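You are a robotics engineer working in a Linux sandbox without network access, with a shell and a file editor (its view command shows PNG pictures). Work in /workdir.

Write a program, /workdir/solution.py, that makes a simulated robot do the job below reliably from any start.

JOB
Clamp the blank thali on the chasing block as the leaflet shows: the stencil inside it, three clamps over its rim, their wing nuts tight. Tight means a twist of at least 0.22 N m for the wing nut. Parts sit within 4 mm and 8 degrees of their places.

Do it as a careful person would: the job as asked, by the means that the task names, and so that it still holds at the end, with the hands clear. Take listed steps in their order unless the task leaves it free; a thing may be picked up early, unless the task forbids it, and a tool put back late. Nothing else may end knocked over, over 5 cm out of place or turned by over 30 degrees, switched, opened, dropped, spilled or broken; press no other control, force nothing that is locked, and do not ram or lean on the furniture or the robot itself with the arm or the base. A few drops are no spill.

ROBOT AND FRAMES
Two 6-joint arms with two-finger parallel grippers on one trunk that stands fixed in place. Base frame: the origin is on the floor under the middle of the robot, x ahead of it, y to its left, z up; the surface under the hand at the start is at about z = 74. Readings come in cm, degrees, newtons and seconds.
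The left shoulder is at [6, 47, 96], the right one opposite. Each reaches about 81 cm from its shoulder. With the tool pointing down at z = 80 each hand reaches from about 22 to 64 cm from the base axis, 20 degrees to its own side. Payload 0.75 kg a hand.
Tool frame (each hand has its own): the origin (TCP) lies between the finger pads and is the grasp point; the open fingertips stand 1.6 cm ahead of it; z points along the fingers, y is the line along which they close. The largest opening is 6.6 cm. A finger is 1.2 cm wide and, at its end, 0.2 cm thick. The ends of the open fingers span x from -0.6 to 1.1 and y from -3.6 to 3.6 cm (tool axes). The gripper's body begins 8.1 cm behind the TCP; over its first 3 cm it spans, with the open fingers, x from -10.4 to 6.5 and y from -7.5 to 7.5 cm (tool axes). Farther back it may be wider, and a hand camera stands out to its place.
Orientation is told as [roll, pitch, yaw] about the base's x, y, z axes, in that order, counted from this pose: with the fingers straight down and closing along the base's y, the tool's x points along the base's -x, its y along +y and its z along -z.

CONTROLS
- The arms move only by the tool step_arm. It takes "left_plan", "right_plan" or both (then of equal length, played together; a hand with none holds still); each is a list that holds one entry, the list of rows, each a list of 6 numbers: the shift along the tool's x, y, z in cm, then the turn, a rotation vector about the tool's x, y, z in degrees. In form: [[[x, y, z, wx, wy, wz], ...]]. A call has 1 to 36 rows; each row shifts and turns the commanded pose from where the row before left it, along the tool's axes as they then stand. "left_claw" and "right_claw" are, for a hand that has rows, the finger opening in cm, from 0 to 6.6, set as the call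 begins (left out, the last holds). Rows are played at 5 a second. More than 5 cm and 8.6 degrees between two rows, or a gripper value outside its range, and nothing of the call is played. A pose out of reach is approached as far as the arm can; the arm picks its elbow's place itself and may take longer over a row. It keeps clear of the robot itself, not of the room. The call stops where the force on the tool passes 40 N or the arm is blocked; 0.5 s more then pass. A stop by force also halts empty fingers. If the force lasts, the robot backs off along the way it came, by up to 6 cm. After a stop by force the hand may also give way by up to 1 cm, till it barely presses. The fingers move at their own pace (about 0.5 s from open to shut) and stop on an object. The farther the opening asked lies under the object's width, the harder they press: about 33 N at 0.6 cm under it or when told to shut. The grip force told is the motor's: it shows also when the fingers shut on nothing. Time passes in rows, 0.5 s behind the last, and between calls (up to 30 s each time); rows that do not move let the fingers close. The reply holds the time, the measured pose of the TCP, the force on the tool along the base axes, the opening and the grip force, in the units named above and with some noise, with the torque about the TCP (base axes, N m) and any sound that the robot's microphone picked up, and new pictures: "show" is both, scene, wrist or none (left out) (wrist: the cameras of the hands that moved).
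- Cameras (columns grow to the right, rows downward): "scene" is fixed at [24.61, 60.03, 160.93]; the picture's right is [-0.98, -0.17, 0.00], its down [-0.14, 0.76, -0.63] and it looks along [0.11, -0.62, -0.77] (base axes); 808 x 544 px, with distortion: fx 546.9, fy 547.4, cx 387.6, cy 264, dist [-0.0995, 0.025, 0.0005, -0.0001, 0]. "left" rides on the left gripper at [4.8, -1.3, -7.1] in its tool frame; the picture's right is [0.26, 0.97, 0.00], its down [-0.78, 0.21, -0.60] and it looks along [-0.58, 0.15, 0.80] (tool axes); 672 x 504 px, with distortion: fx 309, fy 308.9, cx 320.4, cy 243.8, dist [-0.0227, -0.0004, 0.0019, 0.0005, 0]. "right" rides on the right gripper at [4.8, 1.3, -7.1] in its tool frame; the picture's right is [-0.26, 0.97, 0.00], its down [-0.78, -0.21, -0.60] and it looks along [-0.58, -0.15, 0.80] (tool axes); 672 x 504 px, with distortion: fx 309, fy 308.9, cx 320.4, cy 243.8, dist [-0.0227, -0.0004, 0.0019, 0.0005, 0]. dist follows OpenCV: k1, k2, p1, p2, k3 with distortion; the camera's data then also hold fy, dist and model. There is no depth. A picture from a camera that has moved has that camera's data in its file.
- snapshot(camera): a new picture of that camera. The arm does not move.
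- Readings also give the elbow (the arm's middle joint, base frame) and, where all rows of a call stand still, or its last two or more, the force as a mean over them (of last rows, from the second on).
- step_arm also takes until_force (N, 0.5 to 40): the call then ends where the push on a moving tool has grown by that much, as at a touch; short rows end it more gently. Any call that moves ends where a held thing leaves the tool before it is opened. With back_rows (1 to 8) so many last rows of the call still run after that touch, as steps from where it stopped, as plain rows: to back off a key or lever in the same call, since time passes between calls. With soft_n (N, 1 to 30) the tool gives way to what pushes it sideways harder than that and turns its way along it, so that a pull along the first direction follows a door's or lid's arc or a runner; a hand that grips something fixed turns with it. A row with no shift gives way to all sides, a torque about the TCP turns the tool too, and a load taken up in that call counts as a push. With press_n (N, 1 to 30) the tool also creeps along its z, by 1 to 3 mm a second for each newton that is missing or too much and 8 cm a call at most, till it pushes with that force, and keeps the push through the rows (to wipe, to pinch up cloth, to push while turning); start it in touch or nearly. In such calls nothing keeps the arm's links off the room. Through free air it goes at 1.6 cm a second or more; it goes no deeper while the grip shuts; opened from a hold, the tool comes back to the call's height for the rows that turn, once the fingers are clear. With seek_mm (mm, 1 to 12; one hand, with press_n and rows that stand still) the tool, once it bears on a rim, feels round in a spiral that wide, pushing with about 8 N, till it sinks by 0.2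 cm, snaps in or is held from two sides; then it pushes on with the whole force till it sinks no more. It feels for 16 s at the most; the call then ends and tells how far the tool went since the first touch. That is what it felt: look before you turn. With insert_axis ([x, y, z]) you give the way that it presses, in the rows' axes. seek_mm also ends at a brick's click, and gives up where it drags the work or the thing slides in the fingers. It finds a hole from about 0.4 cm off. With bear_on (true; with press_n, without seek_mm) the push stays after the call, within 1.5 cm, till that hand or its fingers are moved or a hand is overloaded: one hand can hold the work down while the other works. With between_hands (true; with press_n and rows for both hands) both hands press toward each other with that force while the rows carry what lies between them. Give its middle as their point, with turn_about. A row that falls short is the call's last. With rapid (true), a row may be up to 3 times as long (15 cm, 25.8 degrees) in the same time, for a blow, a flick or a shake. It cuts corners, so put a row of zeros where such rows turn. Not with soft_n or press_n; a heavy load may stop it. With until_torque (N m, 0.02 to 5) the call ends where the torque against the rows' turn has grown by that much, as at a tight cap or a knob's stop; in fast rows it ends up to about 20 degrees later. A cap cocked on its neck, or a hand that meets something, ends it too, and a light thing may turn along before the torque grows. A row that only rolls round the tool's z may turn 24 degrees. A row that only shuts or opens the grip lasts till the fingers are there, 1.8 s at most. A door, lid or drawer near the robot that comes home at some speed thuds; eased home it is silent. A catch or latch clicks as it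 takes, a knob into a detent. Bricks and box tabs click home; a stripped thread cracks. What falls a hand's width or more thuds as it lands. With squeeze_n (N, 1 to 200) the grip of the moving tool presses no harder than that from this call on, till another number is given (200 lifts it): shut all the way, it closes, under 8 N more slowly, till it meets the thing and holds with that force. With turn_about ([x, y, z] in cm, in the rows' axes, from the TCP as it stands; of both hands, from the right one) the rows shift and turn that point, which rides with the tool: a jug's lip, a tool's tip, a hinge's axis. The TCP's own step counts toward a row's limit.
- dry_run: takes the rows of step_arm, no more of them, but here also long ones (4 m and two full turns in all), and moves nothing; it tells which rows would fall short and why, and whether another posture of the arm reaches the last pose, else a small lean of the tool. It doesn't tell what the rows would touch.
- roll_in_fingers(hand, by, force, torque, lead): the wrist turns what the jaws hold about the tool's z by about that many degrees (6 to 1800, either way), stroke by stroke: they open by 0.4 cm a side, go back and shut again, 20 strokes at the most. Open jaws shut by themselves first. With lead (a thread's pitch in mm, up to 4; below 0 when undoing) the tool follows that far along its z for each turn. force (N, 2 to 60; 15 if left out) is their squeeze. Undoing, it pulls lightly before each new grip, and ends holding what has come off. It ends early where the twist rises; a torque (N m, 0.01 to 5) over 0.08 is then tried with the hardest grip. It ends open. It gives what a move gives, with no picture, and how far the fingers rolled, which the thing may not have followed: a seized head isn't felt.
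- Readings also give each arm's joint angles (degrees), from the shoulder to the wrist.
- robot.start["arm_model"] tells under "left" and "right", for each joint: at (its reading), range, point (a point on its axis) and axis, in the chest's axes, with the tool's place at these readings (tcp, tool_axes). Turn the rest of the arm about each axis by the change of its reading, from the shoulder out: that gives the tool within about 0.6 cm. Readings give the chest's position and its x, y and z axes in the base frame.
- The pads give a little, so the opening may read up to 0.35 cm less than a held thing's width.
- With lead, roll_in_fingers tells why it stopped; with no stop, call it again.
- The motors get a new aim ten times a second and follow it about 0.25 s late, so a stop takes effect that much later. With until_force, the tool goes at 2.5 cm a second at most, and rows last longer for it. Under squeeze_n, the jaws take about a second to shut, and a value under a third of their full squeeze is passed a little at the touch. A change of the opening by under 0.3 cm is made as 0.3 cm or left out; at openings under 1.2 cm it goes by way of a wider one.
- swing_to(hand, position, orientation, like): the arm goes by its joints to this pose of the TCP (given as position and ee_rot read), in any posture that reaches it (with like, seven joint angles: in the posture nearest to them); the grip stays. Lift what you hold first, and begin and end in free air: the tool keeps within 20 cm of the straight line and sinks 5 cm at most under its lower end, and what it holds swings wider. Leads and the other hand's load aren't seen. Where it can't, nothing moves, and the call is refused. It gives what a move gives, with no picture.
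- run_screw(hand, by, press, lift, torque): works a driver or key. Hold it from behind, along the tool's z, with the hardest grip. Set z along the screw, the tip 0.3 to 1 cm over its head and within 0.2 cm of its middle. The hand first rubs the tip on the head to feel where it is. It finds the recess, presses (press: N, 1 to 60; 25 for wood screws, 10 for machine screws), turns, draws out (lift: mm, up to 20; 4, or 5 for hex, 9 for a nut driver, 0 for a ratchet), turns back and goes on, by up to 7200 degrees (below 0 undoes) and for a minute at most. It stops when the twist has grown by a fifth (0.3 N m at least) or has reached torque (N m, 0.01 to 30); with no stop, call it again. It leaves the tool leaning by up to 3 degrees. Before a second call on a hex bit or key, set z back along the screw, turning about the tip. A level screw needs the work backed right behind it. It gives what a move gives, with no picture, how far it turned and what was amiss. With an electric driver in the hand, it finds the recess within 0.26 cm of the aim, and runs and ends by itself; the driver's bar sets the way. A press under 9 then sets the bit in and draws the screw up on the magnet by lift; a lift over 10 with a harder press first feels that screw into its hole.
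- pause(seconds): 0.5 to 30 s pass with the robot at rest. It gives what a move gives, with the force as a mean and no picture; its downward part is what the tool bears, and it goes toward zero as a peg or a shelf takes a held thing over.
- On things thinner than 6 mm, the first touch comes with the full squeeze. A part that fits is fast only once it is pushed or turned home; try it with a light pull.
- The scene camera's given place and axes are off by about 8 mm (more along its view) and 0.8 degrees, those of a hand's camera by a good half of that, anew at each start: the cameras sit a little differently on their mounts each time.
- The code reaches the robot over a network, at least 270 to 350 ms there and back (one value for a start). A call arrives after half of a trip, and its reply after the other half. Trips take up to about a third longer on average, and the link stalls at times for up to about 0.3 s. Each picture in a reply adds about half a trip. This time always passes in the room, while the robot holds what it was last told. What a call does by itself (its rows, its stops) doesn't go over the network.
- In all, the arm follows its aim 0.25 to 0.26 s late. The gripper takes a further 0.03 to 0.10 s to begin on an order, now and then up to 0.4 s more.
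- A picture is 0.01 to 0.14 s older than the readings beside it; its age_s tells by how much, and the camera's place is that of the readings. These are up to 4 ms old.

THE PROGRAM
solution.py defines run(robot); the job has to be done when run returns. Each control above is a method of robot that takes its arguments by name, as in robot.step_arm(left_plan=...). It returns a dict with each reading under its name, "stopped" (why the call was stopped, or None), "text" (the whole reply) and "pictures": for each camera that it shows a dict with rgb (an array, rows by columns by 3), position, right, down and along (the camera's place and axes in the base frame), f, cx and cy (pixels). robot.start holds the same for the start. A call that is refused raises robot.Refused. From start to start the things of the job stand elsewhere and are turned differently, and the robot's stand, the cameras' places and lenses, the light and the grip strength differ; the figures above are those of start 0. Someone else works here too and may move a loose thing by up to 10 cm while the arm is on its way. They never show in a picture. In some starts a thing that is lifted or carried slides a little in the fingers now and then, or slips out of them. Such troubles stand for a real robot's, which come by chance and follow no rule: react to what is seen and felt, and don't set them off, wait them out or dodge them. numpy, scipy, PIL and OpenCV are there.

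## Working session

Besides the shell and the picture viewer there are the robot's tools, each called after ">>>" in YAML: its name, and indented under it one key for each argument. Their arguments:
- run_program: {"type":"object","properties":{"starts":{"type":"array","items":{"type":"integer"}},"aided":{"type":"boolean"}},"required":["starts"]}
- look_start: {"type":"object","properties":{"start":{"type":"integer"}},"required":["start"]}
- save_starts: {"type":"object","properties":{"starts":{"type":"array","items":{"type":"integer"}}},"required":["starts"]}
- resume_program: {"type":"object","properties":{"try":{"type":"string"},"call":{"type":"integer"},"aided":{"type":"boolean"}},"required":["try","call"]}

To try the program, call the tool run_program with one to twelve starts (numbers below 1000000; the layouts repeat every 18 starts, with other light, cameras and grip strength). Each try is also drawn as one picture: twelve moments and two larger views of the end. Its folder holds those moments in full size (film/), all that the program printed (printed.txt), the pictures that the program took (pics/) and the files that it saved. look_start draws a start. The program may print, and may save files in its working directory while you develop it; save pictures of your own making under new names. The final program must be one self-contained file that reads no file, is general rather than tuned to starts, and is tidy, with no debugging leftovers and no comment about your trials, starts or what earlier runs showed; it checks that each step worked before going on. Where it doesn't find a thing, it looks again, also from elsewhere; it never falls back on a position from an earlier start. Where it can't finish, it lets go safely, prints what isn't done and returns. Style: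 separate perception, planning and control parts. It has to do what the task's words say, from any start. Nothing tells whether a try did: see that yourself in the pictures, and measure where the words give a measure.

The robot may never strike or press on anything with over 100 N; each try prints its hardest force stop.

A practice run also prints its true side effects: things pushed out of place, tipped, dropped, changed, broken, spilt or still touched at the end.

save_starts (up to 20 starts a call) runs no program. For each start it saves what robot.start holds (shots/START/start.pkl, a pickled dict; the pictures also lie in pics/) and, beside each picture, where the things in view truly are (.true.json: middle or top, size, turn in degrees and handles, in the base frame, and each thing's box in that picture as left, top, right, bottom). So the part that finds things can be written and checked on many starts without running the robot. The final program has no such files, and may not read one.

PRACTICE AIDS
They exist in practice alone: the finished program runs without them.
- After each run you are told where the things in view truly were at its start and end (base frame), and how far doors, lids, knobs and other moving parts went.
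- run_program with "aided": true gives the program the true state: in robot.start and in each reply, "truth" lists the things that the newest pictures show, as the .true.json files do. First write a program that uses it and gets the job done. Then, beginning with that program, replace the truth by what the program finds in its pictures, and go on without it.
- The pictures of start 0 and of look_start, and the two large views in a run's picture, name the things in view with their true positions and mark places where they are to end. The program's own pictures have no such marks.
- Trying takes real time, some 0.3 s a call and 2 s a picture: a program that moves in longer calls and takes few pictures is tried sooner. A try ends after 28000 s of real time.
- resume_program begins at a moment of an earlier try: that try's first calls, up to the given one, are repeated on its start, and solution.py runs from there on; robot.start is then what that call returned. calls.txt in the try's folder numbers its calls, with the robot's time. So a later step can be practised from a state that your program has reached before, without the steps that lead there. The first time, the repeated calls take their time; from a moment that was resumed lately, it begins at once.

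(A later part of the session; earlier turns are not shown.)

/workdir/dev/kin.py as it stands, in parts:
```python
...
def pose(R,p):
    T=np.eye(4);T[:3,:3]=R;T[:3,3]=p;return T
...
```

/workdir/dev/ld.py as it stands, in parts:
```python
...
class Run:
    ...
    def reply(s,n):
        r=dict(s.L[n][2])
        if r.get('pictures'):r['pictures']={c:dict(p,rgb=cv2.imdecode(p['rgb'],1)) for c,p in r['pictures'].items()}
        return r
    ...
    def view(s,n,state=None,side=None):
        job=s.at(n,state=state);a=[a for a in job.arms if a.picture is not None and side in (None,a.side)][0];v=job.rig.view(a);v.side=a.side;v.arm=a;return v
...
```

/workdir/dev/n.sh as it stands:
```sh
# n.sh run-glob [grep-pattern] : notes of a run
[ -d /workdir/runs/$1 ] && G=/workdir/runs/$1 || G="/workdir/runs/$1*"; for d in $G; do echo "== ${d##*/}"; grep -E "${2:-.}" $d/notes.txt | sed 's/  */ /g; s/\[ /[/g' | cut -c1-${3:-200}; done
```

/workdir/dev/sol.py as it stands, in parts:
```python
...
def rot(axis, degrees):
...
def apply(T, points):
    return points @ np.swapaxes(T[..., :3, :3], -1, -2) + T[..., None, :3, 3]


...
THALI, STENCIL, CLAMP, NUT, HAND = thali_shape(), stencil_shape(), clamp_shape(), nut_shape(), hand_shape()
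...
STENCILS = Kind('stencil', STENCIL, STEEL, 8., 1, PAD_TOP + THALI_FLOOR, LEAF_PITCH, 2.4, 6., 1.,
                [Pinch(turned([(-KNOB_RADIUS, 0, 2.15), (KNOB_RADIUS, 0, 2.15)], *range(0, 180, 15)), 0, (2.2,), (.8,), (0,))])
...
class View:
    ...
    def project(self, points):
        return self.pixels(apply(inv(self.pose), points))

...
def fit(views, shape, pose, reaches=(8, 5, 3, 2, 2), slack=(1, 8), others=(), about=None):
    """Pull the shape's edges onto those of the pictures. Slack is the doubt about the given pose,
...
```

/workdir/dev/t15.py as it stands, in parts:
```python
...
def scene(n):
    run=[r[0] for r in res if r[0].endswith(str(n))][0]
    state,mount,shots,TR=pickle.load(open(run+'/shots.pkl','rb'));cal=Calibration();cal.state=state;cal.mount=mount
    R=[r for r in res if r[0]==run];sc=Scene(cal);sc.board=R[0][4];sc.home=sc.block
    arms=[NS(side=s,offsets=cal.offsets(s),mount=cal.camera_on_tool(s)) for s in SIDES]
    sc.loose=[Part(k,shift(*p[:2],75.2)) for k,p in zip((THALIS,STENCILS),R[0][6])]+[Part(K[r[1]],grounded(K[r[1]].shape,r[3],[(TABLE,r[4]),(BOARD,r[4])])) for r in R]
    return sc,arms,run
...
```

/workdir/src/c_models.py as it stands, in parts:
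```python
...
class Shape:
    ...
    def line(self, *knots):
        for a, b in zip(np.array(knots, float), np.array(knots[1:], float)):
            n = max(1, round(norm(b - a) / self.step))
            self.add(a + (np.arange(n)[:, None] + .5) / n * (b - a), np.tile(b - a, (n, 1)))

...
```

```bash
cd /workdir && cat src/d_perception.py; cat dev/x3.py; cat dev/ed.py dev/ld.py dev/t21.py
```

```text
# ======================================================================================
# Perception: edge fitting
# ======================================================================================

def picture_pose(picture):
    axes = np.c_[picture['right'], picture['down'], picture['along']]
    return frame(Rotation.from_matrix(axes).as_matrix(), picture['position'])


def contrast(change):
    """Strength of a change of log colour; hue counts for more than brightness."""
    grey = change.mean(-1, keepdims=True)
    return np.sqrt(grey[..., 0] ** 2 + 3 * ((change - grey) ** 2).sum(-1))


def edge_weight(strength):
    return np.clip((strength - .03) / .12, 0, 1)


def edge_maps(image, spread):
    """Blurred edge evidence for each of eight directions."""
    dx, dy = (cv2.Sobel(image, -1, *order, ksize=3) / 4 for order in ((1, 0), (0, 1)))
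    angles = np.arange(8, dtype=np.float32) * np.float32(np.pi / 8)
    maps = np.array([contrast(dx * np.cos(a) + dy * np.sin(a)) for a in angles])
    maps = (edge_weight(maps) * (maps > .88 * maps.max(0))).astype(np.float32)
    disc = cv2.getStructuringElement(cv2.MORPH_ELLIPSE, (2 * spread + 1,) * 2)
    maps = np.array([cv2.GaussianBlur(cv2.dilate(m, disc), (0, 0), .7 * spread) for m in maps])
    return maps - .5 * maps.mean(0)


def edge_direction(tangent):
    return np.round(np.arctan2(tangent[..., 0], -tangent[..., 1]) * 8 / np.pi).astype(int) % 8


class View:
    """A picture with its lens, its pose, and the mask of what the fingers hide."""

    def __init__(self, picture, pose, cast=0.):
        self.rgb, self.pose, self.cast = np.asarray(picture['rgb']), pose, cast
        self.focal = np.array([picture['f'], picture.get('fy', picture['f'])])
        self.centre = np.array([picture['cx'], picture['cy']])
        self.lens = np.array(picture.get('dist', np.zeros(5)), float)
        self.hidden = np.zeros(self.rgb.shape[:2], np.uint8)

    @cached_property
    def image(self):
        return cv2.GaussianBlur(np.log(self.rgb.astype(np.float32) + 25), (0, 0), .7)

    @cached_property
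    def tones(self):
        """Red over green, green over blue and brightness, less the camera's cast."""
        r, g, b = np.moveaxis(cv2.GaussianBlur(np.log(self.rgb.astype(np.float32) + 12), (0, 0), 1.2), -1, 0)
        return np.stack([r - g, g - b, (r + g + b) / 3], -1) - np.float32(self.cast)

    def pixels(self, points):
        """Where points, given in the camera's frame, show."""
        x = np.clip(points[..., :2] / np.maximum(points[..., 2:], .3), -20, 20)
        r = np.minimum((x * x).sum(-1, keepdims=True), 4)
        k1, k2, p1, p2, _ = self.lens
        p = np.array([p2, p1])
        return (x * (1 + k1 * r + k2 * r * r + 2 * (x @ p)[..., None]) + r * p) * self.focal + self.centre

    def project(self, points):
        return self.pixels(apply(inv(self.pose), points))

    def cells(self, pixels):
        """Rows and columns of pixels, and whether they are in plain view."""
        size = np.array(self.hidden.shape[::-1])
        inside = ((pixels > 3) & (pixels < size - 4)).all(-1)
        column, row = np.moveaxis(np.where(inside[..., None], pixels, 0).round().astype(int), -1, 0)
        return row, column, inside & (self.hidden[row, column] == 0)

    def silhouette(self, shape, pose, grow=0):
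        mask = np.zeros_like(self.hidden)
        for solid in shape.solids:
            cv2.fillConvexPoly(mask, cv2.convexHull(self.project(apply(pose, solid)).round().astype(np.int32)), 1)
        return cv2.dilate(mask, np.ones((2 * grow + 1,) * 2, np.uint8))

    def edges(self, shape, pose, others):
        """The shape's edge points that neither it nor the other (shape, pose) things hide."""
        points, tangents = shape.edges(spot(inv(pose) @ self.pose))
        seen = apply(inv(self.pose) @ pose, points)
        keep = np.flatnonzero((seen[:, 2] > 1) & self.cells(self.pixels(seen))[2])
        for other, place in others:
            keep = keep[~other.hides(spot(inv(place) @ self.pose), apply(inv(place) @ pose, points[keep]))]
        return points[keep], tangents[keep]

    def match(self, pose, points, tangents, reach):
        """For each model point: how far off the picture's edge is, its weight, and the Jacobian."""
        M = inv(self.pose) @ pose
        seen = apply(M, points)
        at = self.pixels(seen)
        slopes = np.stack([(self.pixels(seen + .01 * M[:3, k]) - at) / .01 for k in range(3)], -1)
        along = unit(np.einsum('nij,nj->ni', slopes, tangents))
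        across = np.c_[-along[:, 1], along[:, 0]]
        steps = np.arange(-reach - 2, reach + 2.1)
        probes = (at[:, None, None] + steps[:, None, None] * across[:, None, None]
                  + np.array([[-1.5], [0], [1.5]]) * along[:, None, None]).astype(np.float32)
        colours = cv2.remap(self.image, probes.reshape(len(at), -1, 2), None, cv2.INTER_LINEAR,
                            borderMode=cv2.BORDER_REPLICATE).reshape(len(at), -1, 3, 3).mean(2)
        strength = contrast(colours[:, 2:] - colours[:, :-2])
        inner, steps = strength[:, 1:-1], steps[2:-2]
        merit = ((inner >= strength[:, :-2]) & (inner >= strength[:, 2:])) * np.sqrt(inner)
        merit = merit * np.exp(-.7 * (steps / reach) ** 2)
        i, j = np.arange(len(at)), merit.argmax(1)
        a, b, c = strength[i, j], strength[i, j + 1], strength[i, j + 2]
        miss = steps[j] + np.clip(.5 * (a - c) / np.minimum(a - 2 * b + c, -1e-6), -.5, .5)
        pull = np.einsum('nij,ni->nj', slopes, across)
        return miss, edge_weight(b) * (merit[i, j] > 0), np.c_[pull, np.radians(np.cross(points, pull))], across


@dataclass
class Fit:
    pose: np.ndarray
    quality: float = 0.
    count: int = 0
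    information: np.ndarray = field(default_factory=lambda: np.zeros((6, 6)))


def fit(views, shape, pose, reaches=(8, 5, 3, 2, 2), slack=(1, 8), others=(), about=None):
    """Pull the shape's edges onto those of the pictures. Slack is the doubt about the given pose,
    as a shift and a turn of the shape, or else of the frame that it is held about."""
    size, prior = 6 + 2 * len(views), pose
    drift = np.full(size - 6, 1.5 if len(views) > 1 else .01)
    stiffness = np.diag(1 / np.r_[np.broadcast_to(np.reshape(slack, (2, -1)), (2, 3)).ravel(), drift])
    if about is not None:
        stiffness[:6, :6] = stiffness[:6, :6] @ adjoint(inv(pose) @ about)
    stiffness = stiffness.T @ stiffness
    for reach in reaches:
        rows = []
        for k, view in enumerate(views):
            points, tangents = view.edges(shape, pose, others)
            if len(points):
                miss, weight, J, across = view.match(pose, points, tangents, reach)
                rows.append(np.c_[miss, weight, J, np.kron(np.eye(len(views))[k], across)])
        if not rows:
            return Fit(pose)
        rows = np.concatenate(rows)
        miss, weight, J = rows[:, 0], rows[:, 1], rows[:, 2:]
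        strayed, x = np.r_[untwist(inv(prior) @ pose), 0 * drift], np.zeros(size)
        for scale in (1, .6, .35, .25):
            weighted = J.T * weight / (1 + ((miss - J @ x) / max(.6, scale * reach)) ** 2) ** 2
            x = np.linalg.solve(weighted @ J + stiffness, weighted @ miss - stiffness @ strayed)
        pose = pose @ twist(x[:6])
    quality = (weight * np.exp(-.5 * (miss - J @ x) ** 2)).sum() / (len(miss) + 5)
    return Fit(pose, quality, len(miss), (weighted @ J)[:6, :6])


def best(fits):
    return max(fits, key=lambda f: f.quality)


def distinct(poses, scores, count, shape, apart):
    """The best poses, leaving out those that hardly differ from a better one."""
    marks = apply(poses, shape.middle + corners(*[(-1, 1)] * 3) * np.ptp(shape.vertices, axis=0) / 3)
    scores, chosen = scores.copy(), []
    while len(chosen) < count and np.isfinite(scores).any():
        chosen.append(scores.argmax())
        scores[norm(marks - marks[chosen[-1]], axis=-1).mean(-1) < apart] = -np.inf
    return poses[chosen]


def search(view, shape, poses, count, apart, spread=3, others=()):
    """Those of many similar poses whose edges agree best with the picture."""
    typical = poses[len(poses) // 2]
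    points, tangents = shape.edges(spot(inv(typical) @ view.pose))
    for other, place in others:
        keep = ~other.hides(spot(inv(place) @ view.pose), apply(inv(place) @ typical, points))
        points, tangents = points[keep], tangents[keep]
    every = len(points) // 200 + 1
    maps, scores = edge_maps(view.image, spread), []
    for M in np.array_split(inv(view.pose) @ poses, len(poses) // 2000 + 1):
        at = view.pixels(apply(M, points[::every]))
        ahead = view.pixels(apply(M, (points + .05 * tangents)[::every]))
        row, column, shown = view.cells(at)
        scores.append((maps[edge_direction(ahead - at), row, column] * shown).sum(1) / (shown.sum(1) + 20))
    return distinct(poses, np.concatenate(scores), count, shape, apart)


# ======================================================================================
# Perception: calibration
# ======================================================================================

def camera_mount(pictures, nominal):
    """The camera's true pose on the tool, from how the open fingers show in several pictures."""
    view = View(dict(pictures[0], rgb=np.max([p['rgb'] for p in pictures], 0)), nominal)
    fingers = finger_shape(OPEN)
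    guesses = search(view, fingers, shift(*grid(span(1.5, .1), span(1.5, .1), span(2.4, .3))), 6, .25)
    found = best(fit([view], fingers, guess, slack=(1, .7)) for guess in guesses)
    return inv(found.pose) @ nominal, found.quality


def block_in(view, guess, doubt):
    """Search a picture for the block, which stands within about so many cm of the guess."""
    step = np.clip(doubt / 20, .5, 1)
    places = guess @ shift(*grid(span(doubt, step), span(doubt, step), span(3, 1.5)))
    rims = [fit([view], BLOCK_RIMS, place, (16, 12, 8, 5, 3, 2), (3, 5))
            for place in search(view, BLOCK_RIMS, places, 8, 2., spread=4)]
    rim = max(rims, key=lambda f: f.quality * min(f.count, 150)).pose
    turns = rim @ rot('z', np.arange(-60, 60, 4))
    scores = np.array([fit([view], BLOCK, turned, (6,), (.1, 2)).quality for turned in turns])
    return best(fit([view], BLOCK, turned, slack=(1, 4)) for turned in distinct(turns, scores, 4, BLOCK, 1.))


class Calibration:
    """Kalman filter over both arms' joint errors and the block's place, fed by sightings of the block."""
    ARM = {'left': 0, 'right': 8}

    def __init__(self):
        self.state = np.r_[np.zeros(16), 0, 0, TABLE_HEIGHT + BOARD_HEIGHT, 0]
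        self.doubt = np.diag(np.r_[[1, 1, 1.5, 3.5, 3.5, 4, .7, .7] * 2, 100, 100, .3, 100] ** 2)
        self.mount = {}

    def offsets(self, side):
        return self.state[self.ARM[side]:][:6]

    def camera_on_tool(self, side, state=None):
        errors = (self.state if state is None else state)[self.ARM[side]:]
        return rot('x', errors[6]) @ rot('y', errors[7]) @ self.mount[side]

    def camera(self, side, joints, state=None):
        errors = (self.state if state is None else state)[self.ARM[side]:]
        return forward(side, joints + errors[:6]) @ self.camera_on_tool(side, state)

    def block(self, state=None):
        x, y, z, turn = (self.state if state is None else state)[16:]
        return shift(x, y, z) @ rot('z', turn)

    def block_moved(self, pose, distance, angle):
        self.state[[16, 17, 19]] = *pose[:2, 3], self.state[19] + wrap(yaw(pose) - self.state[19])
        self.doubt[[16, 17, 19], [16, 17, 19]] += np.array([distance, distance, angle]) ** 2

    def update(self, side, joints, seen, information):
        """Take in the block's pose as the camera saw it."""
        def miss(state):
            return untwist(inv(seen) @ inv(self.camera(side, joints, state)) @ self.block(state))

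        shake = adjoint(seen)
        noise = inv(.1 * information + 1e-4 * np.eye(6)) + shake @ np.diag([.06] * 3 + [.15] * 3) ** 2 @ shake.T
        state = self.state
        for _ in range(3):
            error, J = jacobian(miss, state)
            error = error + J @ (self.state - state)
            spread = J @ self.doubt @ J.T + noise
            surprise = error @ np.linalg.solve(spread, error)
            if surprise > 40:
                self.block_moved(self.block(), .3, 1.5)
                spread = J @ self.doubt @ J.T + noise * surprise / 20
            gain = self.doubt @ J.T @ inv(spread)
            state = self.state - gain @ error
        self.state, self.doubt = state, self.doubt - gain @ spread @ gain.T
from dbg import *
sol.LOUD=('CRASH','END')
@guarded
def run(robot,note):
    job=robot.job=Job(robot);job.work();job.finish()
    note('END',job.undone(),round(time.process_time()))
def sub(f,a,b,n=1):
    import glob
    f=glob.glob('/workdir/src/'+f+'*')[0];s=open(f).read();assert s.count(a)>=1,(f,a);assert n==0 or s.count(a)==n,(f,a,s.count(a));open(f,'w').write(s.replace(a,b))
def cut(f,a,b,new):
    """replace from the start of a up to the start of b"""
    import glob
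    f=glob.glob('/workdir/src/'+f+'*')[0];s=open(f).read();i=s.index(a);j=s.index(b,i+1) if b else len(s);open(f,'w').write(s[:i]+new+s[j:])
"""Run(glob): .at(n) -> Job with the state noted at call n and the readings of that call; .view(n)."""
import sys;sys.path.insert(0,'/workdir/dev')
from data import *
import sol
class Run:
    def __init__(s,g):
        s.dir=sorted(glob.glob(f'/workdir/runs/{g}*'),key=len)[0];s.L=kin.load(s.dir,False);s.S=[]
        with open(s.dir+'/snap.pkl','rb') as f:
            while True:
                try:s.S.append(pickle.load(f))
                except EOFError:break
        s.start=s.reply(0)
    def reply(s,n):
        r=dict(s.L[n][2])
        if r.get('pictures'):r['pictures']={c:dict(p,rgb=cv2.imdecode(p['rgb'],1)) for c,p in r['pictures'].items()}
        return r
    def at(s,n,k=0,state=None):
        m=state or n
        c=[x for i,x in s.S if i==m];x=c[min(k,len(c)-1)] if c else ([x for i,x in s.S if i<m] or [s.S[0][1]])[-1]
        job=Job(s);sc=job.scene;cal=sc.calibration;cal.state,cal.doubt,cal.mount=x['state'].copy(),x['doubt'].copy(),x['mount']
        sc.board,sc.home=x['board'],x['home'];sc.loose,sc.mounted=([Part(KINDS[k],*r) for k,*r in x[w]] for w in ('loose','mounted'))
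        for a in job.arms:
            a.read(s.reply(n));a.cast=x['cast'][a.side];a.aim=a.readings
            if a.side in x['held']:k,*r=x['held'][a.side];a.load=Load(KINDS[k],*(r+[1,None])[:5])
        return job
    def view(s,n,state=None,side=None):
        job=s.at(n,state=state);a=[a for a in job.arms if a.picture is not None and side in (None,a.side)][0];v=job.rig.view(a);v.side=a.side;v.arm=a;return v
    def truth(s,n,name=None):
        return [t for t in s.L[n][2].get('truth',[]) if name is None or name in t['name']]
from t15 import *
import t15
def mk(sc,arms):
    import ld
    j=ld.Run('024_start0').at(268);out=[]
    for a in j.arms:a.calibration=sc.calibration;a.readings=inverse(a.side,PARKING[a.side])
    return j.arms
if __name__=='__main__':
  ns=sorted({r[0][-2:] for r in res})[int(sys.argv[1])::2]
  for n in ns:
    sc,arms,run=scene(n);arms=mk(sc,arms);cal=sc.calibration
    out=n+f' {spot(sc.block)[:2].round()} {wrap(yaw(sc.block),120):.0f}';t0=time.time()
    for kind in KINDS:
        out+=' |' if kind.small else ''
        rests=0
        while sc.free_studs(kind):
            p=plan_transfer(arms,[q for q in sc.loose if q.kind is kind],sc,[],rests)
            if p.arm is None:
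                out+=' NONE';q=[q for q in sc.loose if q.kind is kind][0];sc.loose.remove(q);st=sc.free_studs(kind)[0];sc.mounted.append(Part(kind,kind.seats(st)[0],st));continue
            if 1:out+=f" {p.arm.side[0]}{p.cost:.1f}w{p.grasp.widths:.0f}s{10*p.grasp.shown:.0f}/{lean_of(p.part.pose@inv(p.grasp.grips)):.0f}/{lean_of(sc.block@p.target@inv(p.grasp.grips)):.0f}"+(f"t{p.turn:.0f}" if p.turn else '')
            if not p.seated:
                out+=f'R{tilt(p.part.pose):.0f}>{tilt(p.target):.0f}';p.part.pose=sc.block@p.target;rests+=2
                if len(out)>350:break
                continue
            rests=0;cal.state[19]+=p.turn;sc.loose.remove(p.part);sc.mounted.append(Part(kind,p.target,p.stud))
            if kind is NUTS:
                a,t,att=plan_fork(arms,sc,sc.mounted[-1]);out+=f'[{a.side[0]}{lean_of(att):.0f}'+(f't{t:.0f}' if t else '')+f'@{sc.turned+t:.0f}]';cal.state[19]-=sc.turned
    print(out,round(time.time()-t0),flush=True)
```

```bash
cd /workdir && cat dev/show.py; python3 dev/show.py 025_start3 2 1.3 536:right 194:left; ls view | head -50
```

```text
import sys;sys.path.insert(0,'/workdir/dev')
from kin import *;from grid import grid
import glob
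# show.py run cols scale n[:cam][:x0,y0,x1,y1] ...
run=glob.glob(f'/workdir/runs/{sys.argv[1]}*')[0];L=load(run);ims=[]
for a in sys.argv[4:]:
    a=a.split(':');a[0]=str(next(i for i in range(int(a[0]),-1,-1) if L[i][2].get('pictures')));P=L[int(a[0])][2]['pictures'];c=[k for k in P if len(a)<2 or k.startswith(a[1])][0]
    i=P[c]['rgb'][:,:,::-1].copy()
    if len(a)>2:x0,y0,x1,y1=map(int,a[2].split(','));i=i[y0:y1,x0:x1].copy()
    i=cv2.resize(i,None,fx=float(sys.argv[3]),fy=float(sys.argv[3]),interpolation=cv2.INTER_CUBIC if float(sys.argv[3])>1 else cv2.INTER_AREA)
    cv2.putText(i,a[0],(3,18),0,.6,(0,0,255),2);ims.append(i)
grid(ims,int(sys.argv[2]),'/workdir/view/g.png')
a.png
g.png
m0.png
m1.png
m2.png
```

View /workdir/view/g.png

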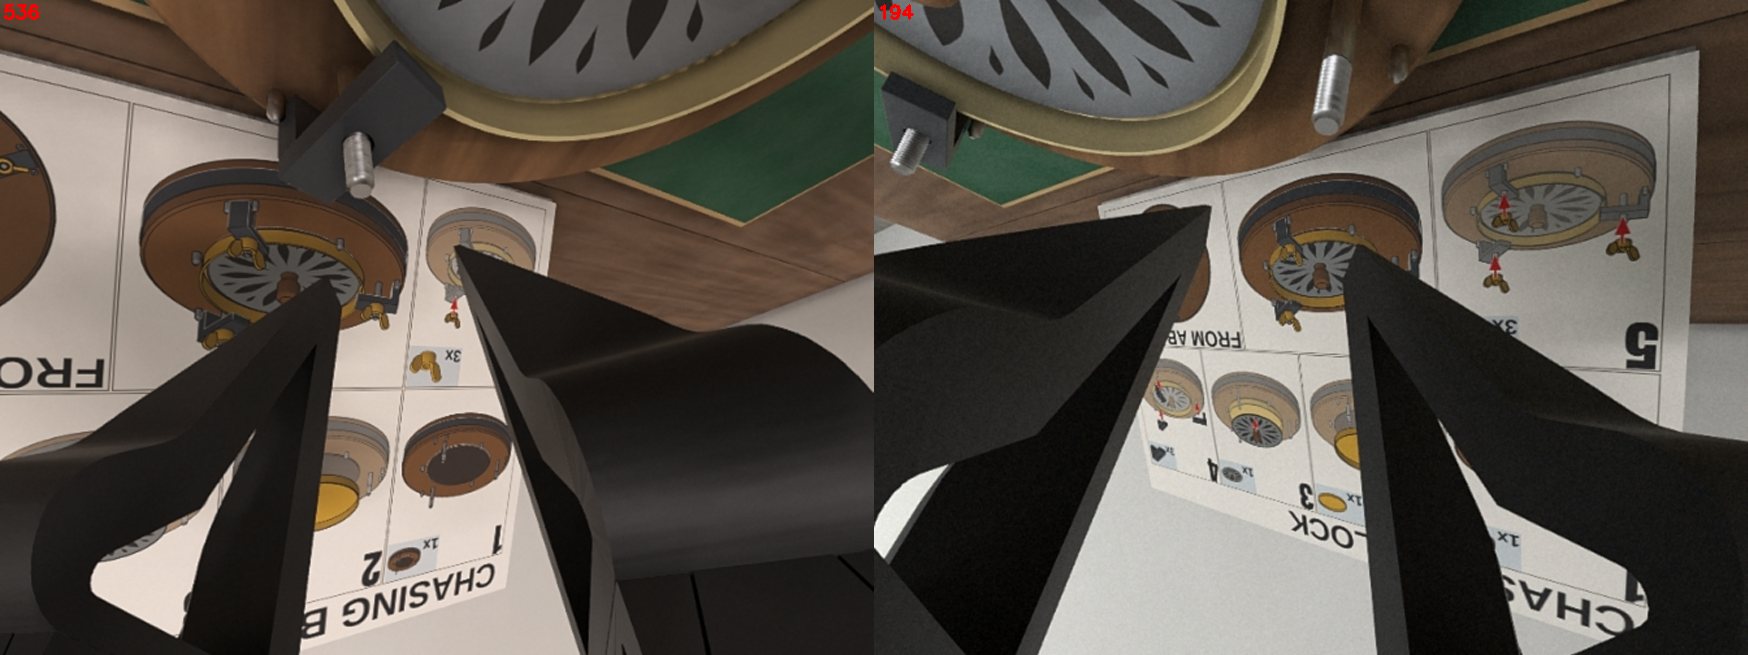

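```bash
cd /workdir && python3 dev/show.py 025_start35 2 1.0 429:left 204:left; cp view/g.png view/m0.png; python3 dev/show.py 025_start12 2 1.0 476:left; cp view/g.png view/m1.png; python3 dev/show.py 025_start2 2 1.0 290;  python3 -c "
import cv2,numpy as np
a=cv2.imread('view/m0.png');b=cv2.imread('view/m1.png')[:,:672];c=cv2.imread('view/g.png')[:,:672]
cv2.imwrite('view/g.png',np.vstack([a[:,:1344],np.hstack([b,c])])[::-1,::-1])"; cat dev/dbg.py | head -60
```

```text
import sol,kin,pickle,time,traceback
from sol import *
np.set_printoptions(precision=2,suppress=True,linewidth=170)
def snap(job):
    s=job.scene;c=s.calibration;P=lambda L:[(KINDS.index(p.kind),p.pose.copy(),p.stud,p.tight) for p in L]
    return dict(state=c.state.copy(),doubt=c.doubt.copy(),mount=dict(c.mount),cast={a.side:a.cast for a in job.arms},board=s.board,home=s.home,loose=P(s.loose),mounted=P(s.mounted),
        held={a.side:(KINDS.index(a.load.kind),a.load.pose.copy(),a.load.width,a.load.opening,a.load.shown,a.load.origin) for a in job.arms if getattr(a,'load',None)})
def setup(robot,quiet=()):
    robot=kin.Rec(robot);log=open('notes.txt','w');sf=open('snap.pkl','wb');robot.job=None
    def note(*w):
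        s=f"{robot.n} "+' '.join(f'{x:.2f}' if isinstance(x,float) else str(x) for x in w)
        print(s,file=log,flush=True)
        if str(w[0]).isupper() and w[0] in getattr(sol,'LOUD',(w[0],)):print(s)
        if robot.job:pickle.dump((robot.n,snap(robot.job)),sf);sf.flush()
    sol.note=note
    return robot,note
def tr(robot,name):
    return [(np.round(t['centre'],2).tolist(),t.get('yaw'),t.get('tilt')) for t in robot.last.get('truth',[]) if t['name']==name]
def guarded(f):
    def run(robot):
        robot,note=setup(robot)
        try:f(robot,note)
        except Exception as e:note('CRASH',repr(e)[:300],[(x.name,x.lineno) for x in traceback.extract_tb(e.__traceback__)][1:])
    return run
```

View /workdir/view/g.png

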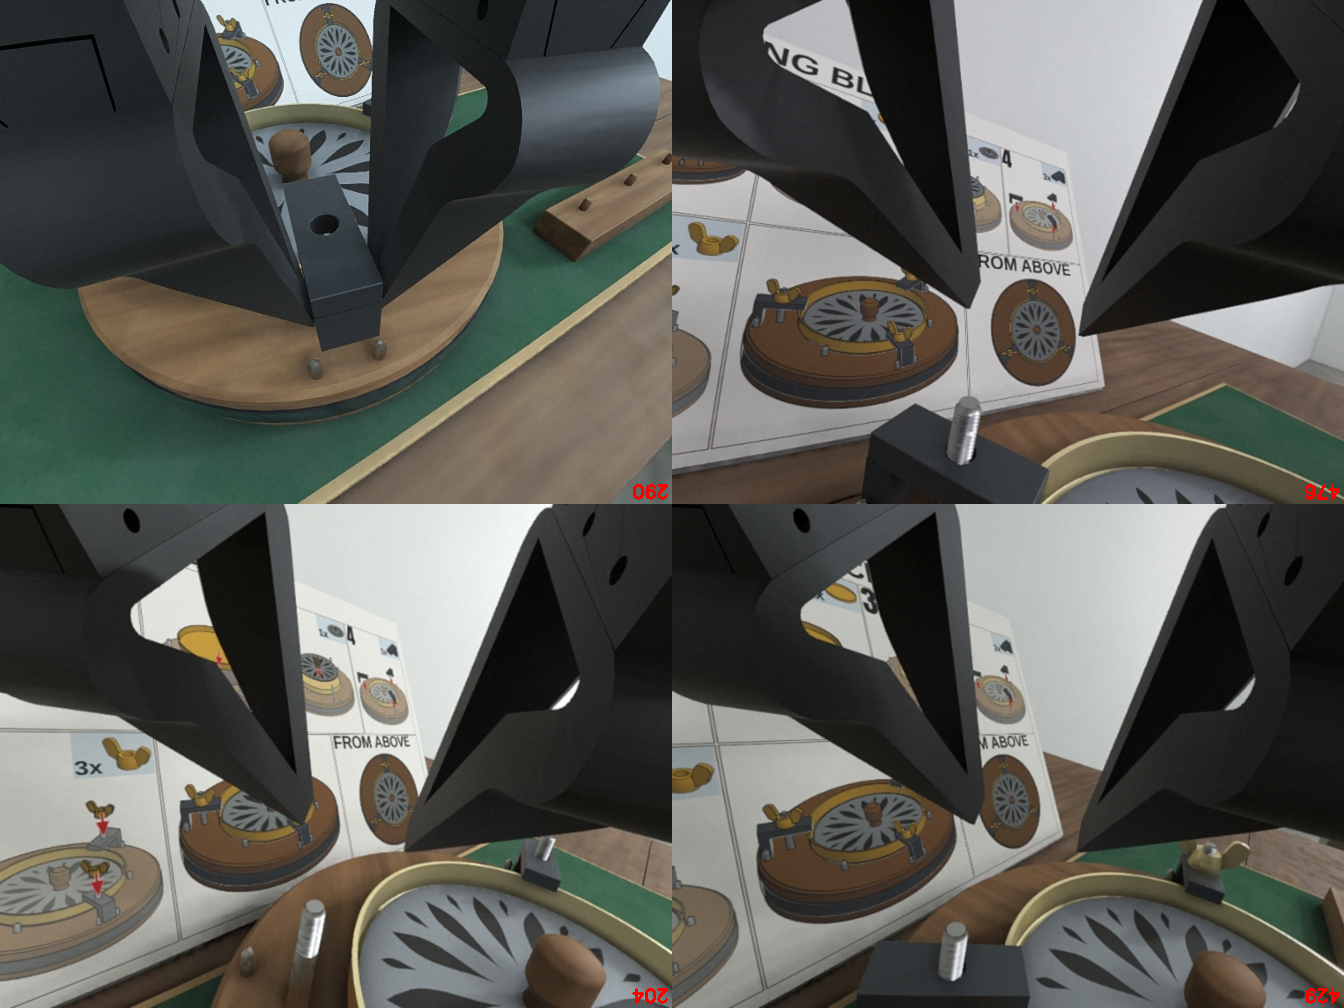

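```bash
cd /workdir/dev && cat > t24.py <<'E'
from ld import *
ims=[]
for g,n,c in (('025_start12',476,(1033-672,333)),('025_start2',290,(335,50))):
    r=Run(g)
    while not r.L[n][2].get('pictures'):n-=1
    p=list(r.reply(n)['pictures'].values())[0]['rgb'][::-1,::-1].copy()
    x,y=c;crop=cv2.getRectSubPix(p,(110,130),(x,y))
    ims.append(cv2.resize(crop,(880,860),interpolation=cv2.INTER_CUBIC)[:,:,::-1])
cv2.imwrite('../view/g.png',np.hstack(ims))
E
python3 t24.py
```

```text
(no output)
```

View /workdir/view/g.png

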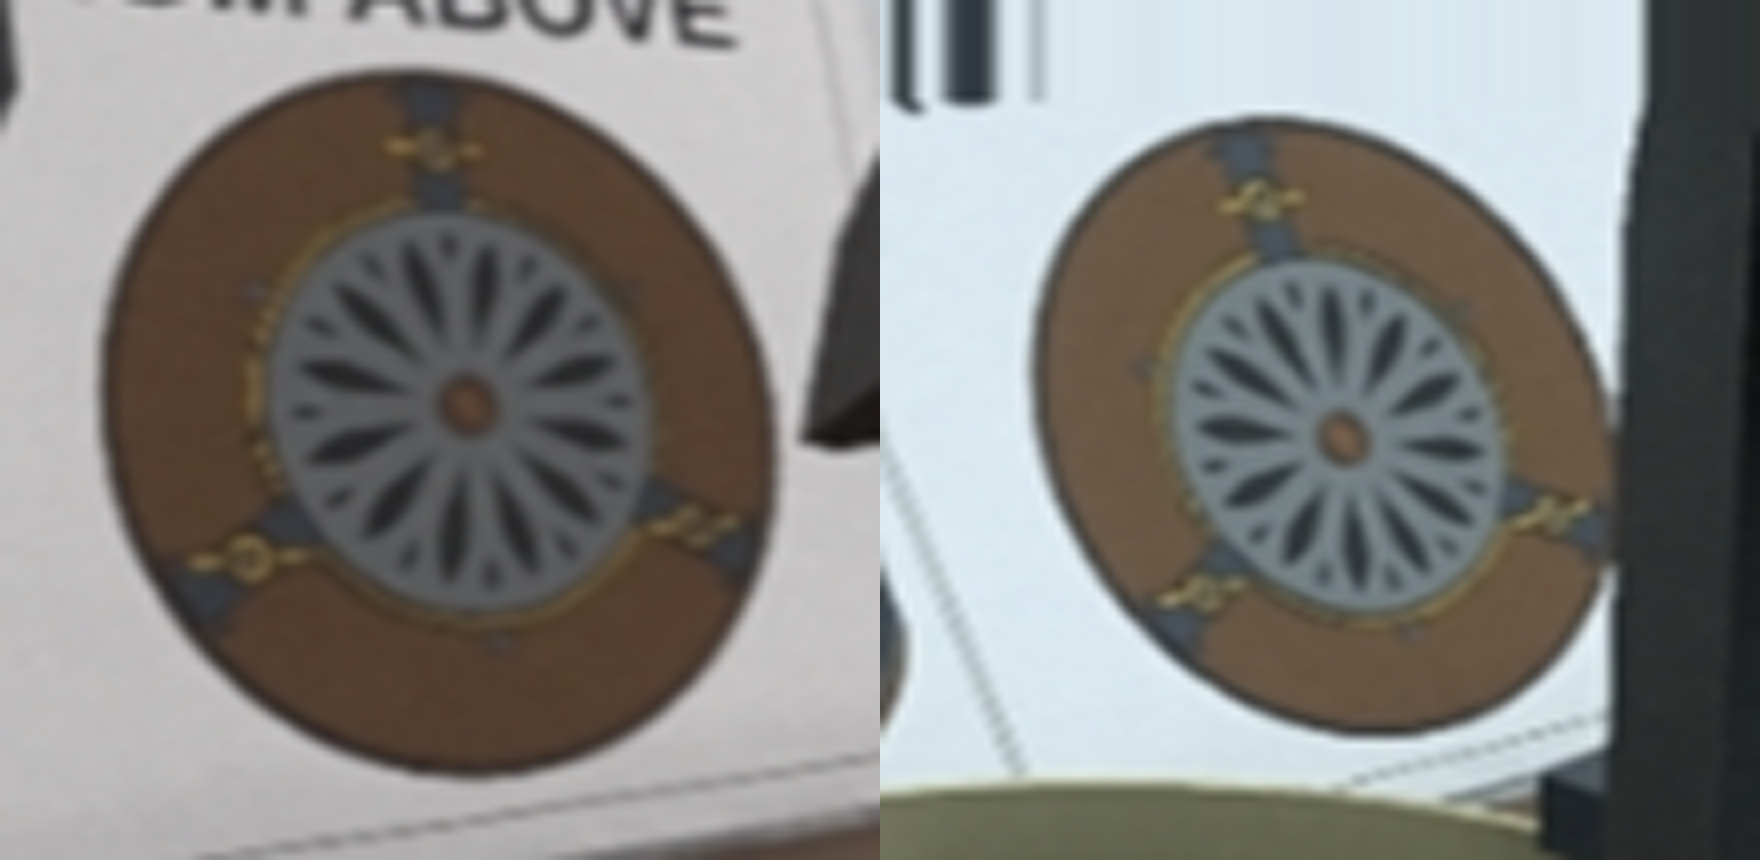

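```bash
cd /workdir && sh dev/n.sh 025_start0 'SEAT|PLAN|inspect stencil' 150 | head -24; grep -h -E ' (lower|aim|SEAT) ' runs/025_start27*/notes.txt | cut -c1-120 | sed -n 1,110p
```

```text
== 025_start0
33 inspect stencil [49. -35.25 76.02] 0.95 [49.15 -35.39 75.52] 0.04
52 PLAN thali left 0.14 seated True turn 0 at [47.45 25.47 76.12] 0.15 width 0.20 shown 1.00 leans 0.21 0.24
79 SEAT thali 0.89 [-0.01 -0.02 0.08 -0.17 0.03 -8. ]
79 PLAN stencil right 0.18 seated True turn 0 at [49.15 -35.39 76.92] 0.04 width 2.36 shown 1.00 leans 5.99 5.96
100 SEAT stencil 0.95 [0.08 -0.04 0.12 0.23 0.03 -0.05]
100 PLAN clamp right 1.14 seated True turn 15 at [36.21 -20.19 75.86] 27.96 width 2.00 shown 0.73 leans 12.00 15.96
141 SEAT clamp 0.84 [-0.06 0.08 -0.06 0.1 0.09 0.24]
141 PLAN clamp right 1.68 seated True turn 30 at [25.75 -36.72 75.19] 14.04 width 2.00 shown 0.73 leans 18.33 32.34
185 SEAT clamp 0.80 [0.03 0.01 -0.05 -0.77 -0.5 1.16]
185 PLAN clamp right 2.40 seated True turn -105 at [25.83 -26. 75.87] 27.89 width 2.00 shown 0.73 leans 0.21 27.74
230 SEAT clamp 0.75 [0.08 0.12 -0.03 0.26 -0.55 -0.06]
230 PLAN wing nut left 5.22 seated False turn 0.00 at [22.88 26.41 74.82] 99.60 width 1.07 shown 0.89 leans 35.15 50.29
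244 PLAN wing nut left 1.24 seated True turn 130.59 at [49.26 28.78 76.42] 0.68 width 4.20 shown 0.84 leans 0.32 0.49
299 SEAT wing nut 0.87 [-0.1 0.08 0.15 0.33 -0.11 -0.34]
423 PLAN wing nut left 7.05 seated True turn 0.00 at [31.01 18.31 76.05] 95.15 width 3.99 shown 0.86 leans 45.60 56.44
441 SEAT wing nut 0.87 [-0.02 -0.07 0.08 0.13 -0.45 -0.26]
546 PLAN wing nut left 11.63 seated False turn 0.00 at [24.48 16.07 75.01] 135.75 width 4.20 shown 0.82 leans 6.00 34.04
565 PLAN wing nut left 8.60 seated False turn 0.00 at [24.42 16.26 75.17] 95.63 width 1.07 shown 0.84 leans 4.66 4.66
577 PLAN wing nut left 4.44 seated True turn 0.00 at [47.99 28.72 76.06] 94.32 width 1.07 shown 0.86 leans 39.53 56.66
613 SEAT wing nut 0.80 [0.07 0.01 0.09 -0.79 -0.03 -2.41]
64 aim 0.62 73 [-0.06 -0.03  0.02] [-0.21  0.2   5.62  0.47  0.84 -0.  ]
68 aim 0.62 46 [-0.03 -0.03  0.04] [-0.04 -0.04  1.06  0.18 -0.01  0.  ]
69 lower 0 [-0.1  -0.04  0.51] 0.28
70 lower 0 [-0.08 -0.05  0.  ] 0.28
74 SEAT thali 0.93 [-0.03 -0.11  0.11  0.    0.13 -8.  ]
95 aim 0.67 41 [-0.   -0.03  0.02] [ 0.24 -0.22  6.03 -0.94 -0.49 -0.52]
103 aim 0.69 48 [-0.01 -0.05  0.03] [ 0.08  0.06  2.39  0.15 -0.06 -0.11]
107 aim 0.66 45 [-0.01 -0.03  0.01] [ 0.04 -0.03  2.35  0.1  -0.22 -0.09]
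108 lower 0 [ 0.05 -0.02  2.09] 2.23
109 lower 0 [-0.06 -0.12  1.79] 2.23
110 lower 0 [0.01 0.08 1.56] 2.23
111 lower 0 [0.   0.06 1.24] 2.23
112 lower 0 [-0.    0.03  0.9 ] 2.23
113 lower 0 [-0.07 -0.02  0.53] 2.23
114 lower 0 [-0.01 -0.01  0.16] 2.23
115 lower 0 [0.01 0.01 0.13] 2.23
119 SEAT stencil 0.96 [ 0.01  0.05  0.14 -0.35 -0.06 -0.03]
125 aim 0.65 90 [0.02 0.04 0.  ] [ 0.13 -0.15  5.1   0.2  -0.57 -0.47]
130 aim 0.64 86 [ 0.03  0.06 -0.01] [-0.01  0.02  2.89 -0.51 -0.14 -0.12]
131 lower 0 [ 0.04 -0.03  2.38] 1.95
132 lower 0 [ 0.03 -0.01  1.96] 1.95
133 lower 0 [ 0.02 -0.03  1.49] 1.95
134 lower 0 [ 0.01 -0.02  1.  ] 1.95
135 lower 0 [0.03 0.01 0.43] 1.95
136 lower 0 [0.01 0.01 0.03] 1.95
140 SEAT clamp 0.78 [-0.03 -0.06 -0.08  0.26  0.38  0.2 ]
147 aim 0.62 113 [-0.01 -0.06 -0.03] [-0.04  0.12  5.    0.3   1.29  0.35]
152 aim 0.66 106 [-0.   -0.05 -0.03] [-0.01  0.03  2.92 -0.13  0.03  0.1 ]
153 lower 0 [ 0.11 -0.14  2.21] 1.95
154 lower 0 [ 0.06 -0.2   1.3 ] 1.95
155 lower 0 [ 0.03 -0.09  0.61] 1.95
156 lower 0 [ 0.06 -0.03 -0.03] 1.95
160 SEAT clamp 0.87 [ 0.15  0.07 -0.08 -0.36 -0.49 -0.08]
184 aim 0.74 104 [ 0.03  0.01 -0.07] [-0.34 -0.21  5.05 -0.54  0.73  0.05]
187 aim 0.78 79 [-0.01 -0.01 -0.08] [-0.01  0.04  2.8   0.01 -0.11  0.23]
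188 lower 0 [0.05 0.02 2.41] 5.36
189 lower 0 [ 0.08 -0.06  2.  ] 5.36
190 lower 0 [-0.08  0.04  1.37] 5.36
191 lower 0 [ 0.   -0.01  0.79] 5.36
192 lower 0 [ 0.01 -0.04  0.26] 5.36
193 lower 0 [-0.02 -0.02 -0.11] 5.36
197 SEAT clamp 0.76 [ 0.04  0.09 -0.07  0.23 -0.31 -0.2 ]
262 aim 0.79 84 [ 0.03 -0.04 -0.01] [-0.02 -0.12  3.06  0.83  1.02 -0.01]
265 aim 0.77 54 [ 0.   -0.01 -0.02] [-0.04  0.01  1.25 -0.03 -0.16 -0.  ]
266 lower 0 [-0.    0.01  0.55] 4.12
267 lower 0 [0.07 0.07 0.06] 4.12
271 SEAT wing nut 0.82 [-0.07 -0.01  0.13  1.12 -0.09 -0.02]
422 aim 0.74 63 [0.   0.01 0.01] [ 0.21 -0.05  3.17 -0.61  0.7   0.  ]
429 aim 0.72 62 [-0.01 -0.    0.02] [ 0.06 -0.08  1.44  0.11  0.44 -0.  ]
430 lower 0 [ 0.06 -0.06  1.19] 0.99
431 lower 0 [ 0.02 -0.05  0.93] 0.99
432 lower 0 [-0.01 -0.07  0.52] 0.99
433 lower 0 [ 0.03 -0.01  0.05] 0.99
437 SEAT wing nut 0.84 [ 0.01 -0.05  0.04 -0.21 -0.42  0.15]
566 aim 0.47 43 [-0.08 -0.03  0.08] [ 0.4   0.15  3.4  -0.19 -1.72 -0.  ]
573 aim 0.32 32 [-0.01 -0.01  0.04] [-0.04 -0.05  1.46  0.08  0.08 -0.  ]
574 lower 0 [ 0.11 -0.05  1.21] 0.99
575 lower 0 [ 0.21 -0.11  1.15] 0.99
576 lower 1 [ 0.19 -0.08  0.99] 0.99
577 lower 0 [ 0.15 -0.07  0.99] 0.99
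578 lower 1 [ 0.14 -0.07  0.99] 0.99
579 lower 2 [ 0.07 -0.22  1.  ] 0.99
580 lower 3 [ 0.05 -0.24  0.99] 0.99
581 lower 4 [ 0.05 -0.27  0.98] 0.99
582 lower 5 [ 0.2  -0.17  1.07] 0.99
583 aim 0.34 24 [ 0.01  0.   -0.02] [ 0.35 -0.04  1.15 -0.38 -1.26 -0.  ]
590 aim 0.35 25 [ 0. -0.  0.] [-0.1  -0.03  1.25 -0.45 -0.25 -0.  ]
592 aim 0.28 29 [ 0.03 -0.01  0.02] [-0.01 -0.09  1.39 -0.03 -0.03 -0.  ]
593 lower 0 [ 0.08 -0.08  1.02] 0.99
594 lower 0 [ 0.12 -0.13  1.  ] 0.99
595 lower 1 [ 0.12 -0.14  1.01] 0.99
596 lower 2 [ 0.05 -0.19  1.02] 0.99
597 lower 3 [ 0.01 -0.15  0.97] 0.99
598 lower 4 [ 0.01 -0.15  0.96] 0.99
599 lower 5 [-0.04 -0.27  1.  ] 0.99
600 aim 0.30 22 [ 0.02 -0.01 -0.  ] [ 0.24 -0.24  1.08  0.2  -1.63  0.  ]
606 aim 0.37 32 [ 0.02 -0.01  0.01] [ 0.02 -0.03  1.48 -0.28 -0.14 -0.  ]
607 lower 0 [ 0.12 -0.18  1.02] 0.99
608 lower 0 [ 0.12 -0.19  1.01] 0.99
609 lower 1 [ 0.1  -0.17  1.01] 0.99
610 lower 2 [ 0.09 -0.17  1.02] 0.99
611 lower 3 [ 0.11 -0.19  1.01] 0.99
612 lower 4 [ 0.11 -0.27  1.  ] 0.99
613 lower 5 [ 0.1  -0.29  1.  ] 0.99
614 aim 0.43 22 [ 0.02 -0.02  0.  ] [ 0.3  -0.15  1.05 -0.09 -0.87 -0.  ]
618 aim 0.38 29 [ 0.03 -0.01 -0.01] [-0.02 -0.11  1.33 -0.25  0.65  0.  ]
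621 aim 0.34 25 [ 0.03 -0.02  0.02] [-0.03  0.03  1.27 -0.06 -0.03 -0.  ]
622 lower 0 [ 0.17 -0.12  1.24] 0.99
623 lower 1 [-0.09  0.03  1.02] 0.99
624 lower 0 [-0.04 -0.22  1.04] 0.99
625 lower 1 [-0.01 -0.26  1.03] 0.99
626 lower 2 [ 0.   -0.29  1.  ] 0.99
627 lower 3 [ 0.01 -0.28  0.99] 0.99
628 lower 4 [-0.2  -0.09  1.02] 0.99
629 lower 5 [ 0.1  -0.35  0.98] 0.99
630 aim 0.44 22 [ 0.05 -0.02  0.  ] [ 0.35 -0.2   1.04 -0.28 -0.73 -0.  ]
634 aim 0.42 27 [ 0.03 -0.04  0.07] [ 0.13  0.04  1.3   0.09 -0.2   0.  ]
637 aim 0.39 32 [ 0.03 -0.03  0.03] [ 0.08  0.05  1.46  0.17 -0.3   0.  ]
638 lower 0 [ 0.12 -0.07  1.03] 0.99
639 lower 0 [ 0.16 -0.14  1.01] 0.99
640 lower 1 [ 0.14 -0.11  1.02] 0.99
641 lower 2 [ 0.14 -0.1   1.02] 0.99
642 lower 3 [ 0.12 -0.18  0.99] 0.99
643 lower 4 [ 0.14 -0.2   0.97] 0.99
644 lower 5 [ 0.13 -0.31  0.99] 0.99
645 aim 0.44 22 [ 0.05 -0.02 -0.  ] [ 0.34 -0.08  1.05  0.78 -0.66  0.  ]
650 aim 0.34 25 [-0.04  0.01  0.03] [ 0.04  0.03  1.24 -0.06  0.85  0.  ]
651 lower 0 [ 0.07 -0.13  1.01] 0.99
652 lower 0 [ 0.08 -0.18  0.98] 0.99
653 lower 1 [ 0.09 -0.18  0.98] 0.99
```

```bash
cd /workdir/dev && cat > t24.py <<'E'
from ld import *
r=Run('025_start0');j=r.at(33);p=[q for q in j.scene.loose if q.kind is STENCILS]
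j2=r.at(52);p=[q for q in j2.scene.loose if q.kind is STENCILS][0]
v=r.view(31,state=33);f=fit([v],STENCIL,p.pose,(6,4,3,2,2),(.5,3));print(f.quality)
x,y=np.meshgrid(np.arange(0,8.5,.01),np.arange(-3,3,.01))
ims=[]
for a in range(0,360,30):
    at=v.project(apply(f.pose@rot('z',a),np.stack([x,y,0*x+.15],-1)))
    ims.append(cv2.remap(v.rgb,at.astype(np.float32),None,cv2.INTER_CUBIC))
m=np.median(ims,0).astype(np.uint8)[:,:,::-1].copy()
ims=[]
for a in range(15,360,30):
    at=v.project(apply(f.pose@rot('z',a),np.stack([x,y,0*x+.15],-1)))
    ims.append(cv2.remap(v.rgb,at.astype(np.float32),None,cv2.INTER_CUBIC))
m=np.median(ims,0).astype(np.uint8)[:,:,::-1].copy()
for k in range(9):cv2.line(m,(100*k,280),(100*k,320),(0,0,255),1);cv2.putText(m,str(k),(100*k,270),0,.5,(0,0,255))
cv2.imwrite('../view/g.png',m)
g=m[:,:,1].astype(float);th=(np.median(g[290:310,450:520])+g[295:305,620:660].min())/2
for xx in range(540,730,15):
    c=g[255:345,xx]<th;print(xx/100,c.sum()/200,end=' | ')
E
python3 t24.py
```

```text
0.9325924527409573
5.4 0.0 | 5.55 0.0 | 5.7 0.05 | 5.85 0.085 | 6.0 0.205 | 6.15 0.165 | 6.3 0.195 | 6.45 0.21 | 6.6 0.195 | 6.75 0.145 | 6.9 0.07 | 7.05 0.015 | 7.2 0.0 | 
```

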